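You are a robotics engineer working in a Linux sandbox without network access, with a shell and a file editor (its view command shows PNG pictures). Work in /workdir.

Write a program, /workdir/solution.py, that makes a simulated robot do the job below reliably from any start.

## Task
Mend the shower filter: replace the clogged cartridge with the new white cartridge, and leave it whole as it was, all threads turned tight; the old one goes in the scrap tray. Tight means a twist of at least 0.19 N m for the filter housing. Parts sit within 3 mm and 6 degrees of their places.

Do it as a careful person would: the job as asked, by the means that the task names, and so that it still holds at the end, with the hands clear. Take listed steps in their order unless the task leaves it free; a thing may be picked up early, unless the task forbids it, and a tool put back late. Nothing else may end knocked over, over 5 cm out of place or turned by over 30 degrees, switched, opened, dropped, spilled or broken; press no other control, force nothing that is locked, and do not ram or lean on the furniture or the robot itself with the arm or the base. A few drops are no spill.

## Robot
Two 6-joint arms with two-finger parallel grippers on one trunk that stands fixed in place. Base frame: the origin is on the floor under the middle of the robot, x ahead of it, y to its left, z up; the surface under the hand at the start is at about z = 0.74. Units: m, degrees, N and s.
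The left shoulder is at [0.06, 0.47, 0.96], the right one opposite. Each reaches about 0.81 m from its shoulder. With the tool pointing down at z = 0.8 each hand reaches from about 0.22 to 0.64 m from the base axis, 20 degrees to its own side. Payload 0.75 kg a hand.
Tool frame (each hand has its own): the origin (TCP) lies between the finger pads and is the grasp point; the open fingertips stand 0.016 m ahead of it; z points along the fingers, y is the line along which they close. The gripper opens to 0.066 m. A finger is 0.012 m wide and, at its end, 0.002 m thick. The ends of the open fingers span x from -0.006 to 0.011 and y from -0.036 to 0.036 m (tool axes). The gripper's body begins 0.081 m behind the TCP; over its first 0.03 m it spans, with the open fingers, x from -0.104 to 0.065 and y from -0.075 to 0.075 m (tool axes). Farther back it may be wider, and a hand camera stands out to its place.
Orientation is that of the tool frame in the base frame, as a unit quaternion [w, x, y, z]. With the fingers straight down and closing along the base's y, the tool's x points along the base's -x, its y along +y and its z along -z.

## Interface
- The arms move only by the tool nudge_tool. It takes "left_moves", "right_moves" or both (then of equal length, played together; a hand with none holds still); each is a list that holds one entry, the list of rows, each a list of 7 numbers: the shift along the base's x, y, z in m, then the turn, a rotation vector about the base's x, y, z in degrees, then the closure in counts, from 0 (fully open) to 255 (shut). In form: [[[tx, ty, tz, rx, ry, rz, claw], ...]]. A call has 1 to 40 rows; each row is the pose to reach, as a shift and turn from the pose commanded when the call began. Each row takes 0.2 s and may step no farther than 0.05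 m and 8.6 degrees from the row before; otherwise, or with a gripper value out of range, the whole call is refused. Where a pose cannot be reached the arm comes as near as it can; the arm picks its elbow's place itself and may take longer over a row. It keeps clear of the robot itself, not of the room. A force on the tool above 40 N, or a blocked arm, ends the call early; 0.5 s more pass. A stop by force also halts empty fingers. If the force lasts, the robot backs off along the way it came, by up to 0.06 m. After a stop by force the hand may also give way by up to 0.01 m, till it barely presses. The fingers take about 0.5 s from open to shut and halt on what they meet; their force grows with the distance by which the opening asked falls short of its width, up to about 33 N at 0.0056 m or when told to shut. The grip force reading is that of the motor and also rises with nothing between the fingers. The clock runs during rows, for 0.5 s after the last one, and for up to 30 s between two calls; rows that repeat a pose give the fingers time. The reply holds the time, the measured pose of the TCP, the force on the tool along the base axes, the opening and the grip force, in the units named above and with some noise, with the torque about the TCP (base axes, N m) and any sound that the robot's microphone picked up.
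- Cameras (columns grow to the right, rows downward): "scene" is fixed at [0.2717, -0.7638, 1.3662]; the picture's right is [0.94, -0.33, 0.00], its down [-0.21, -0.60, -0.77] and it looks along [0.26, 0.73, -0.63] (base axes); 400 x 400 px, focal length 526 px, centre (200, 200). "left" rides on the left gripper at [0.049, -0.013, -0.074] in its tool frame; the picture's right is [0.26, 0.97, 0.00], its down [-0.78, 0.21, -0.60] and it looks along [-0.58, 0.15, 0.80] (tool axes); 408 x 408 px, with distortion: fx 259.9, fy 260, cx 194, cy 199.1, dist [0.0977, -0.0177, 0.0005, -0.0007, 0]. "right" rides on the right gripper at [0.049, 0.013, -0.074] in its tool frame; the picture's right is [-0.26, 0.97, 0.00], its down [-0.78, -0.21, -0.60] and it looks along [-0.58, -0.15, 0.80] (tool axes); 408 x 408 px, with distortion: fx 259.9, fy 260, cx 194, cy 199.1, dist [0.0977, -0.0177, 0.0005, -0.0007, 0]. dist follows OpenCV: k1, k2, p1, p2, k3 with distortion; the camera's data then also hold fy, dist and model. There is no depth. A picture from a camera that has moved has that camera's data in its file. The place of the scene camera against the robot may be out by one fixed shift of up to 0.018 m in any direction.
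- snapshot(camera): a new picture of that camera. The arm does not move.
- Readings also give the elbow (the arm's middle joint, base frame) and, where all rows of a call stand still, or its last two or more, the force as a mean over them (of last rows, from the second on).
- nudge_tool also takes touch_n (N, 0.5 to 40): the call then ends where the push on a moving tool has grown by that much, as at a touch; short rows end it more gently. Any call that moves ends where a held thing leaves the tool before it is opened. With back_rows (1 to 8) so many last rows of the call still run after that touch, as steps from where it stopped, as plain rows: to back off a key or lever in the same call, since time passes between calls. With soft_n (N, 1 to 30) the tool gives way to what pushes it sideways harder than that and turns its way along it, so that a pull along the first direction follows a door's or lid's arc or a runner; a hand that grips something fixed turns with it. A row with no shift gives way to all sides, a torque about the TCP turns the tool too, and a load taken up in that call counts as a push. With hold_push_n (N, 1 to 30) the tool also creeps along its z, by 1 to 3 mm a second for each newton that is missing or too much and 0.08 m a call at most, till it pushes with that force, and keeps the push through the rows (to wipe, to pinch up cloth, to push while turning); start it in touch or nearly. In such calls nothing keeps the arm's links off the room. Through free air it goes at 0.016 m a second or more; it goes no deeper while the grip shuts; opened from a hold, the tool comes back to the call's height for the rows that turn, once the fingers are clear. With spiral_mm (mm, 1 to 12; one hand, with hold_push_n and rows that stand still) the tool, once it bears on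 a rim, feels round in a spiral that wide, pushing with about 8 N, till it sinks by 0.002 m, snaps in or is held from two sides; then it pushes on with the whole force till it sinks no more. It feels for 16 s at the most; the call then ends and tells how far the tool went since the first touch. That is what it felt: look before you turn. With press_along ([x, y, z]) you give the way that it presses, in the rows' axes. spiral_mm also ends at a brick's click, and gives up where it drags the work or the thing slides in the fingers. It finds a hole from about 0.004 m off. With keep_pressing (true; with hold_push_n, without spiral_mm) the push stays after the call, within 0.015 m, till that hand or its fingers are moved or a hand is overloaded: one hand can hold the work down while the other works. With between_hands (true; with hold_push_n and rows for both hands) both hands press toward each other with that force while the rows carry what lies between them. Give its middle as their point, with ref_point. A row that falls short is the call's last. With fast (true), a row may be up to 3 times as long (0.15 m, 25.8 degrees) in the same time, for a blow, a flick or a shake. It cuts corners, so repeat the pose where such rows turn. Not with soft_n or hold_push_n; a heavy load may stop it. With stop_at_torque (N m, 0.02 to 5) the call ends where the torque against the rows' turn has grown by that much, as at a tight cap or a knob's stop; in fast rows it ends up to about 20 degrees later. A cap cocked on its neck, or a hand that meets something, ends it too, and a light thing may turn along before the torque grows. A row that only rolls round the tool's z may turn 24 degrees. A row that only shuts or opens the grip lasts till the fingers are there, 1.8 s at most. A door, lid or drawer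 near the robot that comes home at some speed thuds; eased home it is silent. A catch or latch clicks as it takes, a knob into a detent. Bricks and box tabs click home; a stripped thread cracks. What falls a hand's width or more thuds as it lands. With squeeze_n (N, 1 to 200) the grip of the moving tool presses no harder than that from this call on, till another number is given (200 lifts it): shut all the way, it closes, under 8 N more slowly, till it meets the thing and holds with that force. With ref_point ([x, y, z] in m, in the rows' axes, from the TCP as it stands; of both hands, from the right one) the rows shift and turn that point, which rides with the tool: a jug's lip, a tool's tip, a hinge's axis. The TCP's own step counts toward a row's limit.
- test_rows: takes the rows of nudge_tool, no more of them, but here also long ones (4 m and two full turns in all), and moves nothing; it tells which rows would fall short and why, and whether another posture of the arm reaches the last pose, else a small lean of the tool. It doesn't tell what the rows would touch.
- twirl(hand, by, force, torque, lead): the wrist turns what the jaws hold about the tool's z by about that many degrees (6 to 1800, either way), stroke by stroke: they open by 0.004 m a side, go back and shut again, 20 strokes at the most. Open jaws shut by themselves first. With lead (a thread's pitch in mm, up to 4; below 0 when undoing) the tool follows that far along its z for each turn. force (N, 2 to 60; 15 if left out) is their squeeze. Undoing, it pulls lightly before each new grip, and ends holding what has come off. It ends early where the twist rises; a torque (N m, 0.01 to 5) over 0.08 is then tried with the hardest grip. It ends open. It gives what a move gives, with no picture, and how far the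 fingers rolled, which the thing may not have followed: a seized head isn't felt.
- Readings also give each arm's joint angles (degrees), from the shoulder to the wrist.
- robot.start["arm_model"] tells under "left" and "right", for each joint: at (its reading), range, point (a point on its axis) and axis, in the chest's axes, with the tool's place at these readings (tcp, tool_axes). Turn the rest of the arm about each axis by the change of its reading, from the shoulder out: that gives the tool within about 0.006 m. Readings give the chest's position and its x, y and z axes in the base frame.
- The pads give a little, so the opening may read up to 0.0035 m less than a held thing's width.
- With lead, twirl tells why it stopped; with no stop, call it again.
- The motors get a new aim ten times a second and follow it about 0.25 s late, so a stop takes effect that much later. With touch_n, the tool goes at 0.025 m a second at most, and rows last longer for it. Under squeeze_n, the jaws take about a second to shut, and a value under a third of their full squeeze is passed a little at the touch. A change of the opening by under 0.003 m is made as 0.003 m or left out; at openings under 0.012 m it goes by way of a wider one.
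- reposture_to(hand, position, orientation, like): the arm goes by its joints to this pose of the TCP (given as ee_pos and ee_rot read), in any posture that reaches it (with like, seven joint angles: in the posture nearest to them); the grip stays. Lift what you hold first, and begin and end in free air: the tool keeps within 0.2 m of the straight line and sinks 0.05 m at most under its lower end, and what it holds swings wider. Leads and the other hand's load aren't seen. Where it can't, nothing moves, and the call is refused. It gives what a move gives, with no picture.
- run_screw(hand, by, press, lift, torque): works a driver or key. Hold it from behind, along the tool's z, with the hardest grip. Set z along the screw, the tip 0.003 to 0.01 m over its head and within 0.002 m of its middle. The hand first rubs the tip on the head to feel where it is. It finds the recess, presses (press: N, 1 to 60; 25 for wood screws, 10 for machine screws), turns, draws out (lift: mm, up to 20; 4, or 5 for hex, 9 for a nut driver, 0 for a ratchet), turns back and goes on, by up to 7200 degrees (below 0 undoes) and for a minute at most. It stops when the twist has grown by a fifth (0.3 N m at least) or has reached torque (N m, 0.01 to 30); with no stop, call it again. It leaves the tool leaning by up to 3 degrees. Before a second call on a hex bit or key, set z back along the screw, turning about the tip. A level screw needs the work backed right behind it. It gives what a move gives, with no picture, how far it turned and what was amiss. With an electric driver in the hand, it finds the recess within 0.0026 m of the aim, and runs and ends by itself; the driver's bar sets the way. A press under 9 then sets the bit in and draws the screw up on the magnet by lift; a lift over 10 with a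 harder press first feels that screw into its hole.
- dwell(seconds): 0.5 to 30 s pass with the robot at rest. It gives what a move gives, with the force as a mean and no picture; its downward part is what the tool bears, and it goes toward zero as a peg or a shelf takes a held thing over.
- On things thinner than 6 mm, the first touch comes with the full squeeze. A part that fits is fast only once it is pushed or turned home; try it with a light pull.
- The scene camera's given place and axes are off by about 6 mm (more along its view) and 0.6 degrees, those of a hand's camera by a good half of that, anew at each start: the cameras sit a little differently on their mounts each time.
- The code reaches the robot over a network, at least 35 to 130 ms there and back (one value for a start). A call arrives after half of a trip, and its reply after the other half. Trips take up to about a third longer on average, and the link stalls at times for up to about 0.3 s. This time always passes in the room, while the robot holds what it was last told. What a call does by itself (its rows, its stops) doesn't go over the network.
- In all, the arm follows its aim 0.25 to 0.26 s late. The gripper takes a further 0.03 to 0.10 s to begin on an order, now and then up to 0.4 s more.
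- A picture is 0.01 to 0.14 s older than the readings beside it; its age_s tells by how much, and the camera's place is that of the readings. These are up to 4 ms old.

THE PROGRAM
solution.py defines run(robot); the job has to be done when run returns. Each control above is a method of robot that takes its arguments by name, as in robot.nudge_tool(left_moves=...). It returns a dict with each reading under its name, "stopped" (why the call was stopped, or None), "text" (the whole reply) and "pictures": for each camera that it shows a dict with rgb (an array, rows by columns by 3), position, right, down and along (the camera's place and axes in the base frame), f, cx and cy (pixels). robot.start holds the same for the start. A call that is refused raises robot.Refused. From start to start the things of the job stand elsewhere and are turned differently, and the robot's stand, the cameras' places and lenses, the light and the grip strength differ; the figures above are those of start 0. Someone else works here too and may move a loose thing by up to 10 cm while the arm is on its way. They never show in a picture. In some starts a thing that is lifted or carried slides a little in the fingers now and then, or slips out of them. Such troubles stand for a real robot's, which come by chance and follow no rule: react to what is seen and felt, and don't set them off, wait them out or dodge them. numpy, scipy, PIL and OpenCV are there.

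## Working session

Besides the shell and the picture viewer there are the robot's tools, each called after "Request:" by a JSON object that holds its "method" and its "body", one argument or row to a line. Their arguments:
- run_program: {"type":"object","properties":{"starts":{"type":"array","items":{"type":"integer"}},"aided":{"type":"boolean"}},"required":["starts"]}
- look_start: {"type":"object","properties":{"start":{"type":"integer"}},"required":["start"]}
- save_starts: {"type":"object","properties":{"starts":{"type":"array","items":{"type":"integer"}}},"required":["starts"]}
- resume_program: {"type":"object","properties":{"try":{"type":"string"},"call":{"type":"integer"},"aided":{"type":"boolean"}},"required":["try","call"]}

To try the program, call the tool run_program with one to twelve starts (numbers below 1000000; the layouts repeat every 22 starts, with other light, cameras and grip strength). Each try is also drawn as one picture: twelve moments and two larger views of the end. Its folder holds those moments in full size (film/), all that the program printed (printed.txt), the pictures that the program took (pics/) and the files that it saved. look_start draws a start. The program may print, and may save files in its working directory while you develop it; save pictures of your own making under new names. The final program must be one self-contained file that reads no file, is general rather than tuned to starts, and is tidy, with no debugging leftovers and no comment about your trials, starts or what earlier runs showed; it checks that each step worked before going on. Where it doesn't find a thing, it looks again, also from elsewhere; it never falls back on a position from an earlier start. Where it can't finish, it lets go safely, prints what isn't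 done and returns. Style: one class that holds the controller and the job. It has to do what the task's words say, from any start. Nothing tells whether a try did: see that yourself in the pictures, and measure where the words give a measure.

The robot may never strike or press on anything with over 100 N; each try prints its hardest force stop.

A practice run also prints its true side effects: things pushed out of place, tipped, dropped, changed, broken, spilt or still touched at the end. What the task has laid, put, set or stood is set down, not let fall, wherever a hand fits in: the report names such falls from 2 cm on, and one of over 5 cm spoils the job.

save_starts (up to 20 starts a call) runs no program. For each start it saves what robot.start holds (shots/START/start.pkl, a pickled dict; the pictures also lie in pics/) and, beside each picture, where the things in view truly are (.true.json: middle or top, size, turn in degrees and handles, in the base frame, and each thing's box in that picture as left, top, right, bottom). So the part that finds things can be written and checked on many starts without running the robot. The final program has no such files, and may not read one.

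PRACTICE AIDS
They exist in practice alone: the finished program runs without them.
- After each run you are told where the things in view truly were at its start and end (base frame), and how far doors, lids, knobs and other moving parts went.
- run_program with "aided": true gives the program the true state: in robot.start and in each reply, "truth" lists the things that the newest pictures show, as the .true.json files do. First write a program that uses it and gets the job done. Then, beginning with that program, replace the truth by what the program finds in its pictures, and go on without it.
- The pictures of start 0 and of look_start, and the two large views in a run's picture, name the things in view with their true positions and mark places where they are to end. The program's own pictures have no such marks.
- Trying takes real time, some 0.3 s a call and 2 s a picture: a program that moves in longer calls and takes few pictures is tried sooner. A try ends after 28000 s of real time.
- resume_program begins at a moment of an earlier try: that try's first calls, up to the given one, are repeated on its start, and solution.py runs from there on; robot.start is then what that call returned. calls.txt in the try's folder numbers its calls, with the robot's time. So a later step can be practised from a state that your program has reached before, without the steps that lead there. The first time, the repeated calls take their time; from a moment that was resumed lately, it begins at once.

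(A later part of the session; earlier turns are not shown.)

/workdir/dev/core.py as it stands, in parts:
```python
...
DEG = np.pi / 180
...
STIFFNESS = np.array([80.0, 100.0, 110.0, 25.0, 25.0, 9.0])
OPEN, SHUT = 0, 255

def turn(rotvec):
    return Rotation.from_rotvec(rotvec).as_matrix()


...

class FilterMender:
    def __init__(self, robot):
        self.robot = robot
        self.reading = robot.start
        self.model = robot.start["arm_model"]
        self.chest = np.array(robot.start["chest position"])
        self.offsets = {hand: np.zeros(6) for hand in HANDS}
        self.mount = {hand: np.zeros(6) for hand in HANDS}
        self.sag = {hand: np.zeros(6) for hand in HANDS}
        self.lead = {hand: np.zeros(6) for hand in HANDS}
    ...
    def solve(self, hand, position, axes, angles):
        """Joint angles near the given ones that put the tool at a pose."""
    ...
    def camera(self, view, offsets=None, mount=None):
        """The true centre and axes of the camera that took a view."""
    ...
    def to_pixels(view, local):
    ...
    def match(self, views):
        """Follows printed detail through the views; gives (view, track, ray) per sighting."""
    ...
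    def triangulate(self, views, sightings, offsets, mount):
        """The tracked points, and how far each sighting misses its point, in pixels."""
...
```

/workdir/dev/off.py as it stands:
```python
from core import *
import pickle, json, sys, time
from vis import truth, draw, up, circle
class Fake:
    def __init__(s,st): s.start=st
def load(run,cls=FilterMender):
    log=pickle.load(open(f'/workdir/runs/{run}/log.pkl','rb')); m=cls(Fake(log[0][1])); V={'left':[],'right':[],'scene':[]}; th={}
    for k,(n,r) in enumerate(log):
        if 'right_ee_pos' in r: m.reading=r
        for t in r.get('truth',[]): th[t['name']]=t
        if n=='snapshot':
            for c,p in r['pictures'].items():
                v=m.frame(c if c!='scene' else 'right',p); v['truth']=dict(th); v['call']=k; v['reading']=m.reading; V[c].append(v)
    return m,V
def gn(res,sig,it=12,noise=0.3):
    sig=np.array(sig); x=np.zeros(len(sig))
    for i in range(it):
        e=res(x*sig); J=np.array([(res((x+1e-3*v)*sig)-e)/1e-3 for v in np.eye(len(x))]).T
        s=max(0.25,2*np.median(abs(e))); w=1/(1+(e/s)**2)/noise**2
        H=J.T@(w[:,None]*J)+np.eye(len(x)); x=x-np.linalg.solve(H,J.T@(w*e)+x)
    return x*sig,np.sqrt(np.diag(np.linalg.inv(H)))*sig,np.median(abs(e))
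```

View /workdir/dev/v.png

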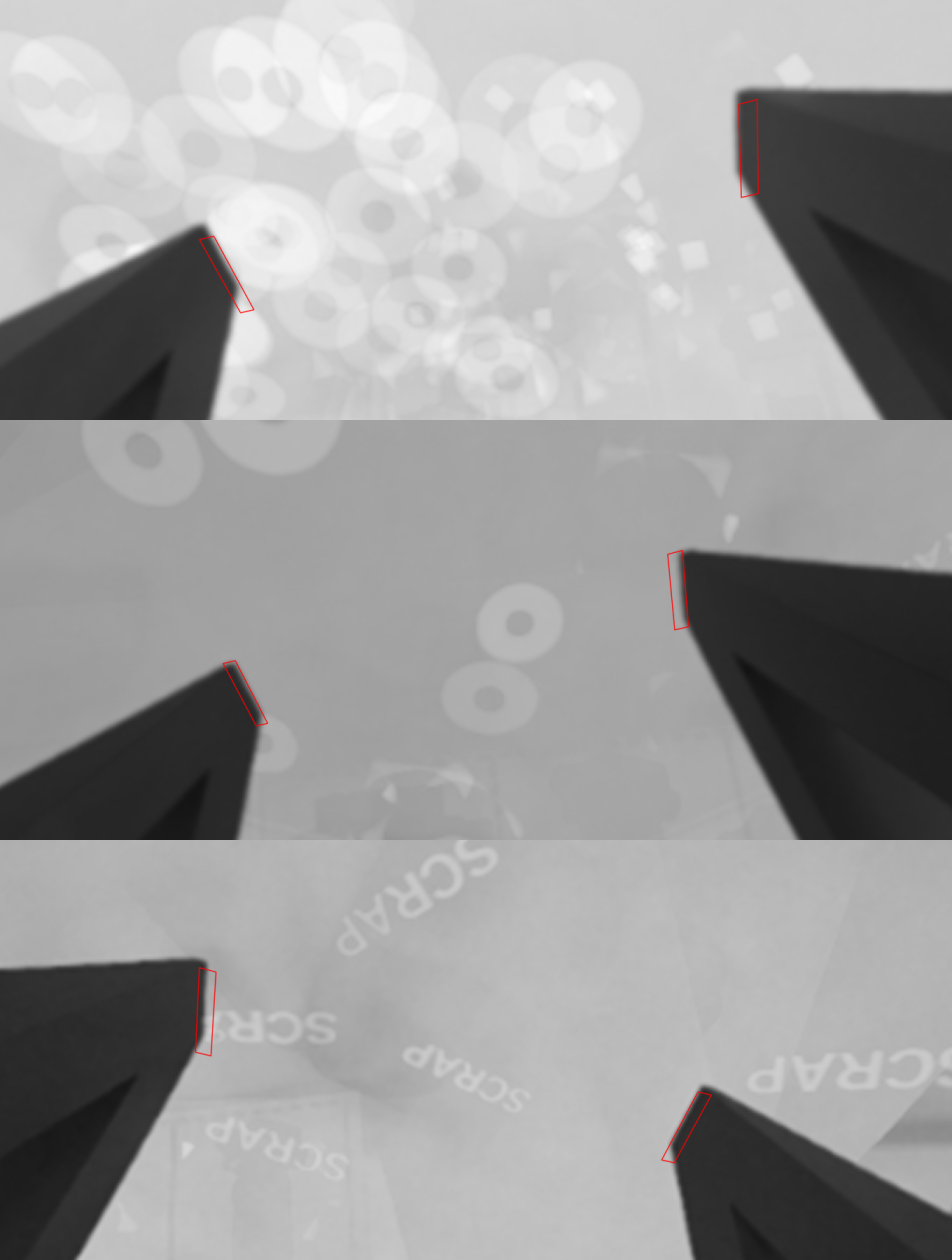

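```bash
cd /workdir/dev; cat >> core.py <<'E'

    def nominal(self, views, points):
        """Points of the tool frame in the camera's frame, as the readings have it."""
        return np.mean([(view["tool"][0] + points @ view["tool"][1].T - view["centre"]) @ view["basis"]
                        for view in views], axis=0)

    def finger_corners(self, views):
        """Pixels of the two fingertip corners that lie nearest to the camera."""
        backdrop = self.backdrop(views)
        fine = cv2.resize(backdrop, None, fx=4, fy=4, interpolation=cv2.INTER_CUBIC)
        corners = []
        for corner in FINGER_CORNERS:
            outward = [0.001, -0.001 * np.sign(corner[1]), 0.0004]
            guess, beyond = self.to_pixels(views[0], self.nominal(views, np.array([corner, corner + outward])))
            left, top = np.maximum(4 * (guess - 40), 0).astype(int)
            window = fine[top:top + 320, left:left + 320]
            dark = window < np.mean(np.percentile(window, [3, 70]))
            _, labels, stats, _ = cv2.connectedComponentsWithStats(dark.astype(np.uint8))
            pixels = np.argwhere(labels == 1 + stats[1:, cv2.CC_STAT_AREA].argmax())[:, ::-1]
            reach = pixels @ (beyond - guess) / np.linalg.norm(beyond - guess)
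            corners.append((pixels[reach > reach.max() - 1.5].mean(axis=0) + [left, top] + 0.5) / 4 - 0.5)
        return np.array(corners)
E
sed -i 's/^OPEN, SHUT = 0, 255/OPEN, SHUT = 0, 255\nFINGER_CORNERS = np.array([[0.007, 0.033, 0.016], [0.007, -0.033, 0.016]])/' core.py
cat > c3.py <<'E'
from off import *
import core
from scipy.optimize import least_squares
X=pickle.load(open('c1.pkl','rb')); D=[]
SIG=np.array([0.003,0.003,0.006]+[0.35*DEG]*3+[3*DEG,.4*DEG,.4*DEG,3*DEG,3*DEG,3*DEG])
for (run,h),x in X.items():
    m,V=load(run); v=V[h][:41]; S=m.match(v); px=m.finger_corners(v)
    res=lambda x:m.triangulate(v,S,x[6:],x[:6])[1].ravel()
    x,sd,e=gn(res,SIG,it=20,noise=0.6)
    e0=res(x); J=np.array([(res(x+1e-3*SIG*u)-e0)/1e-3 for u in np.eye(12)]).T; w=1/(1+(e0/0.25)**2)/0.6**2
    H=J.T@(w[:,None]*J)+np.eye(12)
    w0=dict(v[0]); w0.pop('rgb')
    D.append((run,h,x,H,px,m.nominal(v,np.r_[np.zeros((1,3)),np.eye(3)]),w0,e))
    if run.startswith('006'):
        for w in V[h][41:45]:
            g=w['reading']['right_grip_width']; keep=core.FINGER_CORNERS.copy(); core.FINGER_CORNERS[:,1]=[g/2,-g/2]
            print(run,g,m.finger_corners([w]).ravel()); core.FINGER_CORNERS[:]=keep
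pickle.dump(D,open('c3.pkl','wb'))
E
python3 c3.py; cat > c4.py <<'E'
from off import *
from scipy.optimize import least_squares
D=[d for d in pickle.load(open('c3.pkl','rb')) if d[-1]<0.3]
SIG=np.array([0.003,0.003,0.006]+[0.35*DEG]*3+[3*DEG,.4*DEG,.4*DEG,3*DEG,3*DEG,3*DEG])
def f(y,ret=False):
    F=y[:6].reshape(2,3)/1000; r=[]
    for k,(run,h,x,H,px,N,w,e) in enumerate(D):
        d=y[6+12*k:18+12*k]; xx=x+d*SIG
        loc=(N[0]+F@(N[1:]-N[0])-xx[:3])@turn(xx[3:6])
        rr=(FilterMender.to_pixels(w,loc)-px).ravel()
        r+= [rr/0.5,np.linalg.cholesky(H).T@d]
        if ret: print(run,h,'px',px.ravel().round(1),rr.round(1),'chi',(d@H@d).round(1),'dhe',(d*SIG*1000)[:3].round(1),'he',(xx[:3]*1000).round(1),'q',(xx[7:]/DEG).round(2))
    return np.concatenate(r)
o=least_squares(f,np.r_[7,33,16,7,-33,16,np.zeros(12*len(D))]); f(o.x,True); print(o.x[:6],np.sqrt(np.diag(np.linalg.inv(o.jac.T@o.jac)))[:6])
E
python3 c4.py
```

```text
006_start2 0.066 [283.8942 120.7212 113.5481 163.4327]
006_start2 0.05 [260.95   126.5    132.4792 159.1458]
006_start2 0.035 [240.5208 131.7708 150.0625 154.2083]
006_start2 0.019 [219.35  137.175 169.375 149.875]
006_start15 0.0661 [293.1875 113.1667 102.4792 160.3958]
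006_start15 0.05 [267.5208 119.7708 123.375  155.625 ]
006_start15 0.0349 [244.175 125.65  143.375 150.375]
006_start15 0.0191 [220.4886 131.5795 164.875  145.2321]
011_start1 right px [272.3 121.3  96.  165.1] [ 0.2 -0.  -0.2 -0.1] chi 3.0 dhe [ 1.2 -1.  -0.5] he [3.5 0.1 2.1] q [ 0.01 -0.04 -0.89  0.62  0.88]
011_start1 left px [279.5 166.9 104.  121.6] [ 0.3 -0.3 -0.2  0.2] chi 6.5 dhe [ 0.8 -1.9 -0.5] he [0.7 0.5 1.2] q [-0.14 -0.2  -0.29  3.04 -1.09]
011_start8 right px [283.  120.9 102.8 164.9] [ 0.4 -0.  -0.1  0.1] chi 2.7 dhe [ 0.6  0.6 -0.3] he [0.5 0.6 3.6] q [ 0.25 -0.43  3.51  1.22 -2.98]
011_start8 left px [299.  173.4 107.5 126.6] [-0.1 -0.1 -0.1  0.1] chi 2.3 dhe [-1.3 -0.4  0.3] he [-3.4 -3.1  9.2] q [ 0.18  0.35 -0.81 -1.51 -0.71]
011_start10 right px [285.1 127.4 104.  173.2] [-0.2  0.5  0.2 -0.4] chi 5.3 dhe [-0.1  0.4  0.6] he [ 0.1 -1.8  4.1] q [ 0.36 -0.11 -0.84  1.06 -1.  ]
011_start10 left px [266.9 163.3 104.5 121.6] [-0.4 -0.2  0.1  0.4] chi 4.0 dhe [-0.7  0.8  0.6] he [ 2.5  3.5 -7.1] q [ 0.37 -0.38  0.38 -1.75  0.69]
011_start11 right px [274.3 121.6 107.8 164.1] [-0.2  0.4  0.3 -0.1] chi 6.6 dhe [ 0.4  2.8 -0.6] he [ 1.   3.6 -3.6] q [ 0.45 -0.1   2.76  0.18  2.16]
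011_start12 right px [272.8 127.8 112.8 167.1] [ 0.   0.  -0.2 -0.1] chi 2.2 dhe [-1.  -0.7  0.3] he [  0.    1.9 -14. ] q [ 0.01  0.2   3.35 -0.6  -1.14]
011_start12 left px [277.6 160.  111.  117.8] [ 0.3 -0.  -0.3 -0.1] chi 1.4 dhe [-0.2 -0.5 -0.3] he [-0.2  3.  -3.6] q [-0.04 -0.54  4.34  2.35 -3.84]
011_start17 right px [286.  120.8 113.2 163.2] [-0.2  0.1  0.2  0.1] chi 1.1 dhe [-0.3  0.6 -0.1] he [-1.8  1.9 -1.2] q [-0.26  0.16 -2.49 -2.23 -0.6 ]
011_start17 left px [280.5 167.9 102.9 123.6] [-0.1 -0.   0.4  0.1] chi 3.1 dhe [0.7 0.5 0.3] he [2.3 0.5 1.9] q [-0.02 -0.18 -0.12  1.03 -2.1 ]
006_start2 right px [283.8 120.7 113.1 163.7] [-0.  -0.3 -0.6 -0.5] chi 2.3 dhe [ 0.  -0.3  0.2] he [-2.3  1.1 -1.9] q [ 0.13  0.08 -1.7   0.28 -1.68]
006_start15 right px [293.2 113.1 102.4 160.4] [ 0.2 -0.   0.1  0.3] chi 0.8 dhe [-0.   0.1 -0.1] he [-1.1  0.6  7.9] q [-0.02 -0.01 -4.79  0.36 -0.56]
[  7.8396  32.9821  14.1921   7.6755 -32.9559  14.7313] [0.5131 0.3444 1.1343 0.4247 0.4255 0.9692]
```

```bash
cd /workdir/dev; sed -i 's/^FINGER_CORNERS = .*/FINGER_CORNERS = np.array([[0.00775, 0.033, 0.0145], [0.00775, -0.033, 0.0145]])\nERROR_SCALE = np.r_[0.003, 0.003, 0.006, np.array([0.35, 0.35, 0.35, 2.0, 0.4, 0.4, 3.0, 3.0, 3.0]) * DEG]/' core.py
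python3 - <<'E'
s=open('core.py').read()
s=s.replace('''class FilterMender:
''','''def robust_fit(misses, scale, noise, rounds=12):
    """Gauss-Newton from zero with a prior of the given scale; far outliers count little."""
    x = np.zeros(len(scale))
    for _ in range(rounds):
        miss = misses(x * scale)
        slope = np.transpose([(misses((x + 1e-3 * unit) * scale) - miss) / 1e-3 for unit in np.eye(len(x))])
        weight = 1 / (1 + (miss / max(noise, 2.5 * np.median(np.abs(miss)))) ** 2) / noise ** 2
        step = np.linalg.solve(slope.T @ (weight[:, None] * slope) + np.eye(len(x)), slope.T @ (weight * miss) + x)
        x = x - step / max(1.0, np.abs(step).max() / 1.5)
    return x * scale, np.median(np.abs(miss))


class FilterMender:
''')
s+='''
    def calibrate(self, hand, views):
        """Fits the joints' offsets and the camera's seat; returns the tracked points, or None."""
        sightings = self.match(views)
        if not sightings or (np.bincount(sightings[0]) >= 15).sum() < 4:
            return None
        corners, nominal = self.finger_corners(views), self.nominal(views, FINGER_CORNERS)

        def finger_misses(mount):
            return (self.to_pixels(views[0], (nominal - mount[:3]) @ turn(mount[3:])) - corners).ravel()

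        mount, _ = robust_fit(finger_misses, ERROR_SCALE[:6], 0.5)
        guess = np.r_[mount, np.zeros(6)]

        def misses(change):
            errors = guess + change
            tracked = self.triangulate(views, sightings, errors[6:], errors[:6])[1].ravel()
            return np.r_[tracked, np.tile(finger_misses(errors[:6]), 2)]

        change, miss = robust_fit(misses, ERROR_SCALE, 0.6, rounds=18)
        if miss > 0.3:
            return None
        self.mount[hand], self.offsets[hand] = np.split(guess + change, 2)
        points, misfit = self.triangulate(views, sightings, self.offsets[hand], self.mount[hand])
        worst = np.zeros(len(points))
        np.maximum.at(worst, sightings[1], np.linalg.norm(misfit, axis=1))
        return points[worst < 1.0]
'''
open('core.py','w').write(s)
E
cat > c5.py <<'E'
from off import *
cal={}
for run in ['011_start1','011_start8','011_start10','011_start11','011_start12','011_start17','006_start2','006_start15']:
    m,V=load(run)
    for h in ['right','left']:
        v=V[h][:41]
        if not v: continue
        t=time.process_time(); P=m.calibrate(h,v)
        print(run,h,None if P is None else (len(P),np.percentile(P,[0,2,98,100],axis=0).T.round(2).tolist()),(m.mount[h][:3]*1000).round(1),(m.offsets[h]/DEG).round(2),round(time.process_time()-t,1))
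    cal[run]=(m.mount,m.offsets)
pickle.dump(cal,open('cal.pkl','wb'))
E
python3 c5.py
```

```text
011_start1 right (137, [[0.78, 0.8, 0.89, 0.9], [-0.29, -0.27, 0.07, 0.09], [0.75, 0.76, 0.92, 0.95]]) [3.3 0.2 1.9] [ 0.    0.01 -0.06 -0.89  0.64  0.95] 3.5
011_start1 left (73, [[0.55, 0.55, 0.88, 0.89], [-0.21, -0.14, 0.27, 0.27], [0.74, 0.74, 0.89, 0.89]]) [0.4 0.5 1.2] [-0.   -0.08 -0.27 -0.29  3.09 -1.24] 2.6
011_start8 right (248, [[0.5, 0.52, 0.64, 0.65], [-0.36, -0.36, 0.01, 0.02], [0.74, 0.76, 0.97, 0.98]]) [0.3 0.7 3.6] [ 0.    0.25 -0.43  3.51  1.23 -2.9 ] 3.4
011_start8 left None [0. 0. 0.] [0. 0. 0. 0. 0. 0.] 1.7
011_start10 right (134, [[0.65, 0.65, 0.82, 0.84], [-0.38, -0.36, 0.01, 0.01], [0.75, 0.76, 0.94, 0.96]]) [ 0.  -1.7  4.1] [-0.    0.36 -0.1  -0.84  1.06 -1.05] 4.1
011_start10 left (80, [[0.41, 0.41, 0.75, 0.76], [-0.15, -0.11, 0.12, 0.12], [0.74, 0.74, 0.91, 0.94]]) [ 2.3  3.5 -7.2] [-0.    0.41 -0.4   0.38 -1.74  0.52] 1.8
011_start11 right (138, [[0.64, 0.64, 0.76, 0.78], [-0.28, -0.28, 0.04, 0.07], [0.76, 0.77, 0.96, 0.96]]) [ 1.   3.6 -3.7] [-0.    0.47 -0.12  2.77  0.21  2.11] 4.2
011_start11 left None [0. 0. 0.] [0. 0. 0. 0. 0. 0.] 2.6
011_start12 right (213, [[0.68, 0.68, 0.78, 0.8], [-0.34, -0.32, 0.03, 0.06], [0.75, 0.76, 0.93, 0.96]]) [ -0.1   2.  -14.2] [ 0.    0.01  0.16  3.35 -0.56 -1.11] 3.1
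011_start12 left (85, [[0.49, 0.49, 0.74, 0.74], [-0.26, -0.26, 0.23, 0.24], [0.74, 0.75, 0.88, 0.88]]) [-0.4  3.  -3.6] [ 0.    0.   -0.56  4.35  2.36 -3.89] 2.7
011_start17 right (278, [[0.63, 0.64, 0.75, 0.76], [-0.42, -0.38, -0.02, -0.01], [0.75, 0.77, 0.98, 0.99]]) [-1.9  1.9 -1.2] [-0.   -0.27  0.16 -2.5  -2.24 -0.51] 3.7
011_start17 left (90, [[0.41, 0.42, 0.7, 0.7], [-0.15, -0.08, 0.14, 0.14], [0.75, 0.75, 0.91, 0.91]]) [2.1 0.5 1.9] [ 0.    0.03 -0.2  -0.12  1.03 -2.19] 2.6
006_start2 right (872, [[0.5, 0.52, 0.77, 0.78], [-0.34, -0.31, 0.07, 0.09], [0.73, 0.75, 0.96, 0.97]]) [-2.3  1.1 -1.8] [ 0.    0.13  0.08 -1.7   0.28 -1.58] 25.8
006_start15 right (805, [[0.47, 0.52, 0.79, 0.79], [-0.46, -0.29, 0.07, 0.09], [0.74, 0.76, 0.97, 0.98]]) [-1.3  0.6  7.9] [ 0.   -0.01 -0.02 -4.79  0.36 -0.47] 22.0
```

```bash
cd /workdir && ls -la . dev runs && cat dev/core.py
```

```text
.:
total 32
drwxr-xr-x  7 agent agent 4096 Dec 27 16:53 .
drwxr-xr-x 22 root  root  4096 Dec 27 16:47 ..
drwxr-xr-x  3 agent agent 4096 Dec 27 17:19 dev
drwxr-xr-x  2 agent agent 4096 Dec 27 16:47 pics
drwxr-xr-x 17 agent agent 4096 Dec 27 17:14 runs
drwxr-xr-x 24 agent agent 4096 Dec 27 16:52 shots
-rw-r--r--  1 agent agent 1110 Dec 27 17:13 solution.py
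drwxr-xr-x  3 agent agent 4096 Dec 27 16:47 start0

dev:
total 19192
drwxr-xr-x 3 agent agent    4096 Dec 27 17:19 .
drwxr-xr-x 7 agent agent    4096 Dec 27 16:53 ..
drwxr-xr-x 2 agent agent    4096 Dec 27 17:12 __pycache__
-rw-r--r-- 1 agent agent    2474 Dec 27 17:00 ba.py
-rw-r--r-- 1 agent agent    3616 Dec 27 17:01 ba2.py
-rw-r--r-- 1 agent agent    2195 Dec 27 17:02 base.py
-rw-r--r-- 1 agent agent    2074 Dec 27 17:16 c1.pkl
-rw-r--r-- 1 agent agent     849 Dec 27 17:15 c1.py
-rw-r--r-- 1 agent agent     714 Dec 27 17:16 c2.py
-rw-r--r-- 1 agent agent   97150 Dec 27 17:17 c3.pkl
-rw-r--r-- 1 agent agent     946 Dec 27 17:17 c3.py
-rw-r--r-- 1 agent agent     854 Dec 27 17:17 c4.py
-rw-r--r-- 1 agent agent     565 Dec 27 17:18 c5.py
-rw-r--r-- 1 agent agent    2882 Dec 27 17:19 cal.pkl
-rw-r--r-- 1 agent agent   18223 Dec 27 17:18 core.py
-rw-r--r-- 1 agent agent     761 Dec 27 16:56 e1.py
-rw-r--r-- 1 agent agent  103861 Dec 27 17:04 e2.pkl
-rw-r--r-- 1 agent agent    1137 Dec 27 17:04 e2.py
-rw-r--r-- 1 agent agent     690 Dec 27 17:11 e3.py
-rw-r--r-- 1 agent agent    1357 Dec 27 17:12 harness.py
-rw-r--r-- 1 agent agent 2524510 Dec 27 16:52 m_left0.png
-rw-r--r-- 1 agent agent 2335356 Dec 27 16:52 m_left1.png
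-rw-r--r-- 1 agent agent 2528306 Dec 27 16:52 m_right0.png
-rw-r--r-- 1 agent agent 2196882 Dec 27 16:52 m_right1.png
-rw-r--r-- 1 agent agent 2936192 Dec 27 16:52 m_scene0.png
-rw-r--r-- 1 agent agent 2589872 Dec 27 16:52 m_scene1.png
-rw-r--r-- 1 agent agent     507 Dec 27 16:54 mont.py
-rw-r--r-- 1 agent agent     987 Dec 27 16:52 montage.py
-rw-r--r-- 1 agent agent    1062 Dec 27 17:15 off.py
-rw-r--r-- 1 agent agent    2543 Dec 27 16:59 sfm.py
-rw-r--r-- 1 agent agent  350591 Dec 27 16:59 tr_006_start15.pkl
-rw-r--r-- 1 agent agent  345035 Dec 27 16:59 tr_006_start2.pkl
-rw-r--r-- 1 agent agent  484355 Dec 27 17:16 v.png
-rw-r--r-- 1 agent agent    1293 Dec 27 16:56 vis.py
-rw-r--r-- 1 agent agent     464 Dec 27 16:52 z.py
-rw-r--r-- 1 agent agent 1227486 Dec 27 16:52 z1.png
-rw-r--r-- 1 agent agent 1784319 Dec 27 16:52 z2.png

runs:
total 68
drwxr-xr-x 17 agent agent 4096 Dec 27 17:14 .
drwxr-xr-x  7 agent agent 4096 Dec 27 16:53 ..
drwxr-xr-x  3 agent agent 4096 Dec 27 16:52 002_start1
drwxr-xr-x  4 agent agent 4096 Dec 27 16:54 004_start0
drwxr-xr-x  4 agent agent 4096 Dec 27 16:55 005_start0
drwxr-xr-x  4 agent agent 4096 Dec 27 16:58 006_start15
drwxr-xr-x  4 agent agent 4096 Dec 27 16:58 006_start2
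drwxr-xr-x  4 agent agent 4096 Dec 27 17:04 007_start15
drwxr-xr-x  4 agent agent 4096 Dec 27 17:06 008_start0
drwxr-xr-x  4 agent agent 4096 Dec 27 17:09 009_start0
drwxr-xr-x  4 agent agent 4096 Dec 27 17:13 010_start15
drwxr-xr-x  4 agent agent 4096 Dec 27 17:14 011_start1
drwxr-xr-x  4 agent agent 4096 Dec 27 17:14 011_start10
drwxr-xr-x  4 agent agent 4096 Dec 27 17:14 011_start11
drwxr-xr-x  4 agent agent 4096 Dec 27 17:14 011_start12
drwxr-xr-x  4 agent agent 4096 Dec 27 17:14 011_start17
drwxr-xr-x  4 agent agent 4096 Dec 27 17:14 011_start8
"""Mends a shower filter: swaps the clogged cartridge for the new one."""
import cv2
import numpy as np
from scipy.ndimage import map_coordinates
from scipy.spatial.transform import Rotation

DEG = np.pi / 180
UP = np.array([0.0, 0.0, 1.0])
DOWN = np.diag([-1.0, 1.0, -1.0])
HANDS = ("left", "right")
JOINTS = [0, 1, 3, 4, 5, 6]
PLAY = np.array([0.15, 0.68, 0.40, 0.17, 0.17, 0.2]) * DEG
STIFFNESS = np.array([80.0, 100.0, 110.0, 25.0, 25.0, 9.0])
OPEN, SHUT = 0, 255
FINGER_CORNERS = np.array([[0.00775, 0.033, 0.0145], [0.00775, -0.033, 0.0145]])
ERROR_SCALE = np.r_[0.003, 0.003, 0.006, np.array([0.35, 0.35, 0.35, 2.0, 0.4, 0.4, 3.0, 3.0, 3.0]) * DEG]


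def turn(rotvec):
    return Rotation.from_rotvec(rotvec).as_matrix()


def rotvec(matrix):
    return Rotation.from_matrix(matrix).as_rotvec()


def attitude(yaw, lean=(0.0, 0.0)):
    """Tool axes: fingers down, turned by yaw, then leaned about the base's x and y."""
    return turn([lean[0] * DEG, lean[1] * DEG, 0.0]) @ turn(UP * yaw * DEG) @ DOWN


def robust_fit(misses, scale, noise, rounds=12):
    """Gauss-Newton from zero with a prior of the given scale; far outliers count little."""
    x = np.zeros(len(scale))
    for _ in range(rounds):
        miss = misses(x * scale)
        slope = np.transpose([(misses((x + 1e-3 * unit) * scale) - miss) / 1e-3 for unit in np.eye(len(x))])
        weight = 1 / (1 + (miss / max(noise, 2.5 * np.median(np.abs(miss)))) ** 2) / noise ** 2
        step = np.linalg.solve(slope.T @ (weight[:, None] * slope) + np.eye(len(x)), slope.T @ (weight * miss) + x)
        x = x - step / max(1.0, np.abs(step).max() / 1.5)
    return x * scale, np.median(np.abs(miss))


class FilterMender:
    def __init__(self, robot):
        self.robot = robot
        self.reading = robot.start
        self.model = robot.start["arm_model"]
        self.chest = np.array(robot.start["chest position"])
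        self.offsets = {hand: np.zeros(6) for hand in HANDS}
        self.mount = {hand: np.zeros(6) for hand in HANDS}
        self.sag = {hand: np.zeros(6) for hand in HANDS}
        self.lead = {hand: np.zeros(6) for hand in HANDS}
        self.claw = {hand: OPEN for hand in HANDS}
        self.command = {hand: self.read_pose(hand) for hand in HANDS}
        self.aim = {}
        self.push = 0.0

    # Kinematics

    def chain(self, hand, angles):
        """Joint points, joint axes, TCP and tool axes for six joint angles."""
        model = self.model[hand]
        spin, shift, points, axes = np.eye(3), self.chest, [], []
        for joint, angle in zip(JOINTS, angles):
            axis = np.array(model["axis"][joint]) / np.linalg.norm(model["axis"][joint])
            point = np.array(model["point"][joint])
            points.append(spin @ point + shift)
            axes.append(spin @ axis)
            step = turn(axis * (angle - model["at"][joint] * DEG))
            shift = shift + spin @ (point - step @ point)
            spin = spin @ step
        tool = Rotation.from_matrix(np.transpose(model["tool_axes"])).as_matrix()
        return np.array(points), np.array(axes), spin @ model["tcp"] + shift, spin @ tool

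    def solve(self, hand, position, axes, angles):
        """Joint angles near the given ones that put the tool at a pose."""
        for _ in range(40):
            points, joint_axes, tcp, tool = self.chain(hand, angles)
            error = np.r_[position - tcp, 0.3 * rotvec(axes @ tool.T)]
            if np.abs(error).max() < 1e-5:
                break
            jacobian = np.r_[np.cross(joint_axes, tcp - points).T, 0.3 * joint_axes.T]
            step = np.linalg.solve(jacobian.T @ jacobian + 1e-5 * np.eye(6), jacobian.T @ error)
            angles = angles + step / max(1.0, np.abs(step).max() / 0.3)
        return angles

    def read_pose(self, hand):
        w, x, y, z = self.reading[hand + "_ee_rot"]
        return np.array(self.reading[hand + "_ee_pos"]), Rotation.from_quat([x, y, z, w]).as_matrix()

    def read_angles(self, hand):
        coarse = np.array(self.reading[hand + "_joint angles"])[JOINTS] * DEG
        return self.solve(hand, *self.read_pose(hand), coarse)

    def pose(self, hand):
        """Where the tool truly is."""
        return self.chain(hand, self.read_angles(hand) + self.offsets[hand])[2:]

    # Motion

    def home(self, hand, position):
        """Sends the arm to an absolute pose, so that the commanded pose is known."""
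        self.reading = self.robot.reposture_to(
            hand=hand, position=[float(v) for v in position], orientation=[0.0, 0.0, 1.0, 0.0],
            like=self.reading[hand + "_joint angles"])
        self.command[hand] = np.array(position, float), DOWN
        self.aim[hand] = np.r_[position, 0.0, 0.0, 0.0]
        commanded = self.solve(hand, *self.command[hand], self.read_angles(hand))
        self.sag[hand] = self.read_angles(hand) - commanded

    def send(self, hand, postures, **options):
        """Plays commanded joint postures as rows; tells whether all of them ran."""
        poses = []
        last_position, last_axes = self.command[hand]
        for angles in postures:
            position, axes = self.chain(hand, angles)[2:]
            shift, spin = position - last_position, rotvec(axes @ last_axes.T)
            count = int(max(np.linalg.norm(shift) / 0.045, np.linalg.norm(spin) / (8.2 * DEG))) + 1
            poses += [(last_position + shift * k / count, turn(spin * k / count) @ last_axes)
                      for k in range(1, count + 1)]
            last_position, last_axes = position, axes
        while poses:
            origin, frame = self.command[hand]
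            rows = []
            for position, axes in poses[:40]:
                spin = rotvec(axes @ frame.T) / DEG
                if np.linalg.norm(spin) > 170:
                    break
                rows.append([*map(float, position - origin), *map(float, spin), self.claw[hand]])
            self.reading = self.robot.nudge_tool(**{hand + "_moves": [rows]}, **options)
            if self.reading["stopped"]:
                self.command[hand] = self.read_pose(hand)
                return False
            self.command[hand], poses = poses[len(rows) - 1], poses[len(rows):]
        return True

    def posture(self, hand, aim, near):
        """Joint readings at which the tool truly is at aim (x, y, z, yaw, two leans)."""
        offsets = self.offsets[hand]
        return self.solve(hand, aim[:3], attitude(aim[3], aim[4:]), near + offsets) - offsets

    def preload(self, hand, angles, push):
        """Joint deflections with which the tool bears down with a force."""
        points, axes, tcp, _ = self.chain(hand, angles + self.offsets[hand])
        return -push * np.cross(axes, tcp - points)[:, 2] / STIFFNESS

    def learn_sag(self, hand, commanded):
        error = self.read_angles(hand) - commanded
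        self.sag[hand] = np.clip(self.sag[hand], error - PLAY, error + PLAY)

    def move(self, hand, position=None, yaw=None, lean=None, speed=0.15, spin=35.0, free=True, **options):
        """Moves the tool on a straight line, leading each joint by its friction."""
        start = self.aim[hand]
        goal = np.r_[start[:3] if position is None else position, start[3] if yaw is None else yaw,
                     start[4:] if lean is None else lean]
        span = goal - start
        seconds = max(np.linalg.norm(span[:3]) / speed, np.linalg.norm(span[3:]) / spin)
        count = int(seconds / 0.2) + 1
        shares = np.r_[0.4, np.arange(1, count)] / count if count > 2 else np.arange(1, count) / count
        angles = self.posture(hand, start, self.read_angles(hand))
        postures = []
        for share in [*shares, 1 - 0.35 / count, 1.0]:
            following = self.posture(hand, start + share * span, angles)
            step, angles = following - angles, following
            moving = np.abs(step) > 0.01 * DEG
            self.lead[hand] = np.where(moving, np.sign(step) * PLAY, self.lead[hand]) * free
            postures.append(angles + self.lead[hand] - self.sag[hand] + self.preload(hand, angles, self.push))
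        self.aim[hand] = goal
        done = self.send(hand, postures, **options)
        if done and free:
            self.learn_sag(hand, postures[-1])
        return done

    def settle(self, hand, within=0.0006, tries=6):
        """Creeps the joints onto the aim and slackens them there; returns the miss."""
        aim = self.aim[hand]
        goal = self.posture(hand, aim, self.read_angles(hand))
        for attempt in range(tries + 1):
            position, axes = self.pose(hand)
            miss = np.linalg.norm((position - aim[:3]) * [1.0, 1.0, 0.6])
            askew = np.linalg.norm(rotvec(axes @ attitude(aim[3], aim[4:]).T)) / DEG
            if attempt == tries or (miss < within and askew < 700 * within):
                break
            need = goal - self.read_angles(hand)
            led = goal + PLAY * np.clip(need / (0.06 * DEG), -1, 1) - self.sag[hand]
            if not self.send(hand, [led, led, goal - self.sag[hand]]):
                break
            self.lead[hand] = np.zeros(6)
            self.learn_sag(hand, led)
        return miss

    def hold(self, hand, rows=1):
        """Rests at the aim with slack joints, and with the present push and claw."""
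        angles = self.posture(hand, self.aim[hand], self.read_angles(hand))
        self.lead[hand] = np.zeros(6)
        return self.send(hand, [angles - self.sag[hand] + self.preload(hand, angles, self.push)] * rows)

    def grip(self, hand, claw):
        self.claw[hand] = claw
        self.reading = self.robot.nudge_tool(**{hand + "_moves": [[[0.0] * 6 + [claw]]]})
        return self.reading[hand + "_grip_width"]

    # Cameras

    def look(self, hand):
        """A picture of the hand's camera, with the arm's joints as they stood."""
        return self.frame(hand, self.robot.snapshot(camera=hand)["pictures"][hand])

    def frame(self, hand, picture):
        points, axes, tcp, tool = self.chain(hand, self.read_angles(hand))
        basis = np.transpose([picture["right"], picture["down"], picture["along"]])
        return {
            "hand": hand, "rgb": picture["rgb"], "joints": (points, axes), "tool": (tcp, tool),
            "centre": np.array(picture["position"]), "basis": Rotation.from_matrix(basis).as_matrix(),
            "lens": np.array([[picture["f"], 0, picture["cx"]],
                              [0, picture.get("fy", picture["f"]), picture["cy"]], [0, 0, 1.0]]),
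            "dist": np.array(picture.get("dist", np.zeros(5)), float),
        }

    def camera(self, view, offsets=None, mount=None):
        """The true centre and axes of the camera that took a view."""
        offsets = self.offsets[view["hand"]] if offsets is None else offsets
        mount = self.mount[view["hand"]] if mount is None else mount
        centre, basis = view["centre"] + view["basis"] @ mount[:3], view["basis"] @ turn(mount[3:])
        points, axes = view["joints"]
        for point, step in zip(points[::-1], turn(axes * offsets[:, None])[::-1]):
            centre, basis = point + step @ (centre - point), step @ basis
        return centre, basis

    @staticmethod
    def to_pixels(view, local):
        x, y = (local[..., :2] / np.maximum(local[..., 2:], 1e-3)).T
        k1, k2, p1, p2, k3 = view["dist"]
        r2 = np.minimum(x * x + y * y, 3.0)
        gain = 1 + r2 * (k1 + r2 * (k2 + r2 * k3))
        u = x * gain + 2 * p1 * x * y + p2 * (r2 + 2 * x * x)
        v = y * gain + p1 * (r2 + 2 * y * y) + 2 * p2 * x * y
        lens = view["lens"]
        return np.array([u * lens[0, 0] + lens[0, 2], v * lens[1, 1] + lens[1, 2]]).T

    @staticmethod
    def to_rays(view, pixels):
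        flat = cv2.undistortPoints(np.array(pixels, float).reshape(-1, 1, 2), view["lens"], view["dist"])
        return np.c_[flat[:, 0], np.ones(len(flat))]

    def project(self, view, points):
        centre, basis = self.camera(view)
        return self.to_pixels(view, (points - centre) @ basis)

    def on_plane(self, view, pixels, height):
        centre, basis = self.camera(view)
        rays = self.to_rays(view, pixels) @ basis.T
        return centre + rays * ((height - centre[2]) / np.minimum(rays[:, 2], -1e-3))[:, None]

    # Calibration

    @staticmethod
    def backdrop(views):
        """Each pixel at its brightest: only the fingers stay dark."""
        greys = [cv2.GaussianBlur(cv2.cvtColor(view["rgb"], cv2.COLOR_RGB2GRAY), (0, 0), 0.8) for view in views]
        return np.sort(greys, axis=0)[-3:].mean(axis=0).astype(np.float32)

    def match(self, views):
        """Follows printed detail through the views; gives (view, track, ray) per sighting."""
        backdrop = self.backdrop(views)
        clear = cv2.erode((backdrop > 0.55 * np.percentile(backdrop, 75)).astype(np.uint8), np.ones((9, 9)))
        sift, matcher, found = cv2.SIFT_create(1200, contrastThreshold=0.02), cv2.BFMatcher(), []
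        for view in views:
            grey = cv2.resize(cv2.cvtColor(view["rgb"], cv2.COLOR_RGB2GRAY), None, fx=2, fy=2,
                              interpolation=cv2.INTER_CUBIC)
            keys, marks = sift.detectAndCompute(grey, cv2.resize(clear * 255, None, fx=2, fy=2))
            pixels = np.array([key.pt for key in keys]).reshape(-1, 2) / 2 - 0.375
            found.append((self.to_rays(view, pixels), marks) if len(keys) > 12 else None)
        parent = {}

        def root(node):
            while parent.setdefault(node, node) != node:
                node = parent[node]
            return node

        usable = [index for index, entry in enumerate(found) if entry]
        for i in usable:
            for j in usable[:usable.index(i)]:
                pairs = [(a.queryIdx, a.trainIdx) for a, b in matcher.knnMatch(found[i][1], found[j][1], k=2)
                         if a.distance < 0.7 * b.distance]
                if len(pairs) < 12:
                    continue
                first, second = np.transpose(pairs)
                _, agree = cv2.findHomography(found[i][0][first, :2], found[j][0][second, :2], cv2.RANSAC, 0.003)
                if agree is not None and agree.sum() >= 12:
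                    for a, b in np.array(pairs)[agree.ravel() > 0]:
                        parent[root((i, a))] = root((j, b))
        tracks = {}
        for node in list(parent):
            tracks.setdefault(root(node), []).append(node)
        tracks = [track for track in tracks.values() if len({i for i, _ in track}) == len(track) >= 3]
        seen = [(i, number, found[i][0][k]) for number, track in enumerate(tracks) for i, k in track]
        return [np.array(column) for column in zip(*seen)]

    def triangulate(self, views, sightings, offsets, mount):
        """The tracked points, and how far each sighting misses its point, in pixels."""
        index, track, rays = sightings
        centres, bases = map(np.array, zip(*(self.camera(view, offsets, mount) for view in views)))
        lines = np.einsum("nij,nj->ni", bases[index], rays / np.linalg.norm(rays, axis=1)[:, None])
        across = np.eye(3) - lines[:, :, None] * lines[:, None]
        left, right = np.zeros((track.max() + 1, 3, 3)), np.zeros((track.max() + 1, 3, 1))
        np.add.at(left, track, across)
        np.add.at(right, track, across @ centres[index][:, :, None])
        points = np.linalg.solve(left + 1e-9 * np.eye(3), right)[:, :, 0]
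        local = np.einsum("nji,nj->ni", bases[index], points[track] - centres[index])
        return points, (local[:, :2] / local[:, 2:] - rays[:, :2]) * views[0]["lens"][0, 0]

    def nominal(self, views, points):
        """Points of the tool frame in the camera's frame, as the readings have it."""
        return np.mean([(view["tool"][0] + points @ view["tool"][1].T - view["centre"]) @ view["basis"]
                        for view in views], axis=0)

    def finger_corners(self, views):
        """Pixels of the two fingertip corners that lie nearest to the camera."""
        backdrop = self.backdrop(views)
        fine = cv2.resize(backdrop, None, fx=4, fy=4, interpolation=cv2.INTER_CUBIC)
        corners = []
        for corner in FINGER_CORNERS:
            outward = [0.001, -0.001 * np.sign(corner[1]), 0.0004]
            guess, beyond = self.to_pixels(views[0], self.nominal(views, np.array([corner, corner + outward])))
            left, top = np.maximum(4 * (guess - 40), 0).astype(int)
            window = fine[top:top + 320, left:left + 320]
            dark = window < np.mean(np.percentile(window, [3, 70]))
            _, labels, stats, _ = cv2.connectedComponentsWithStats(dark.astype(np.uint8))
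            pixels = np.argwhere(labels == 1 + stats[1:, cv2.CC_STAT_AREA].argmax())[:, ::-1]
            reach = pixels @ (beyond - guess) / np.linalg.norm(beyond - guess)
            corners.append((pixels[reach > reach.max() - 1.5].mean(axis=0) + [left, top] + 0.5) / 4 - 0.5)
        return np.array(corners)

    def calibrate(self, hand, views):
        """Fits the joints' offsets and the camera's seat; returns the tracked points, or None."""
        sightings = self.match(views)
        if not sightings or (np.bincount(sightings[0]) >= 15).sum() < 4:
            return None
        corners, nominal = self.finger_corners(views), self.nominal(views, FINGER_CORNERS)

        def finger_misses(mount):
            return (self.to_pixels(views[0], (nominal - mount[:3]) @ turn(mount[3:])) - corners).ravel()

        mount, _ = robust_fit(finger_misses, ERROR_SCALE[:6], 0.5)
        guess = np.r_[mount, np.zeros(6)]

        def misses(change):
            errors = guess + change
            tracked = self.triangulate(views, sightings, errors[6:], errors[:6])[1].ravel()
            return np.r_[tracked, np.tile(finger_misses(errors[:6]), 2)]

        change, miss = robust_fit(misses, ERROR_SCALE, 0.6, rounds=18)
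        if miss > 0.3:
            return None
        self.mount[hand], self.offsets[hand] = np.split(guess + change, 2)
        points, misfit = self.triangulate(views, sightings, self.offsets[hand], self.mount[hand])
        worst = np.zeros(len(points))
        np.maximum.at(worst, sightings[1], np.linalg.norm(misfit, axis=1))
        return points[worst < 1.0]
```

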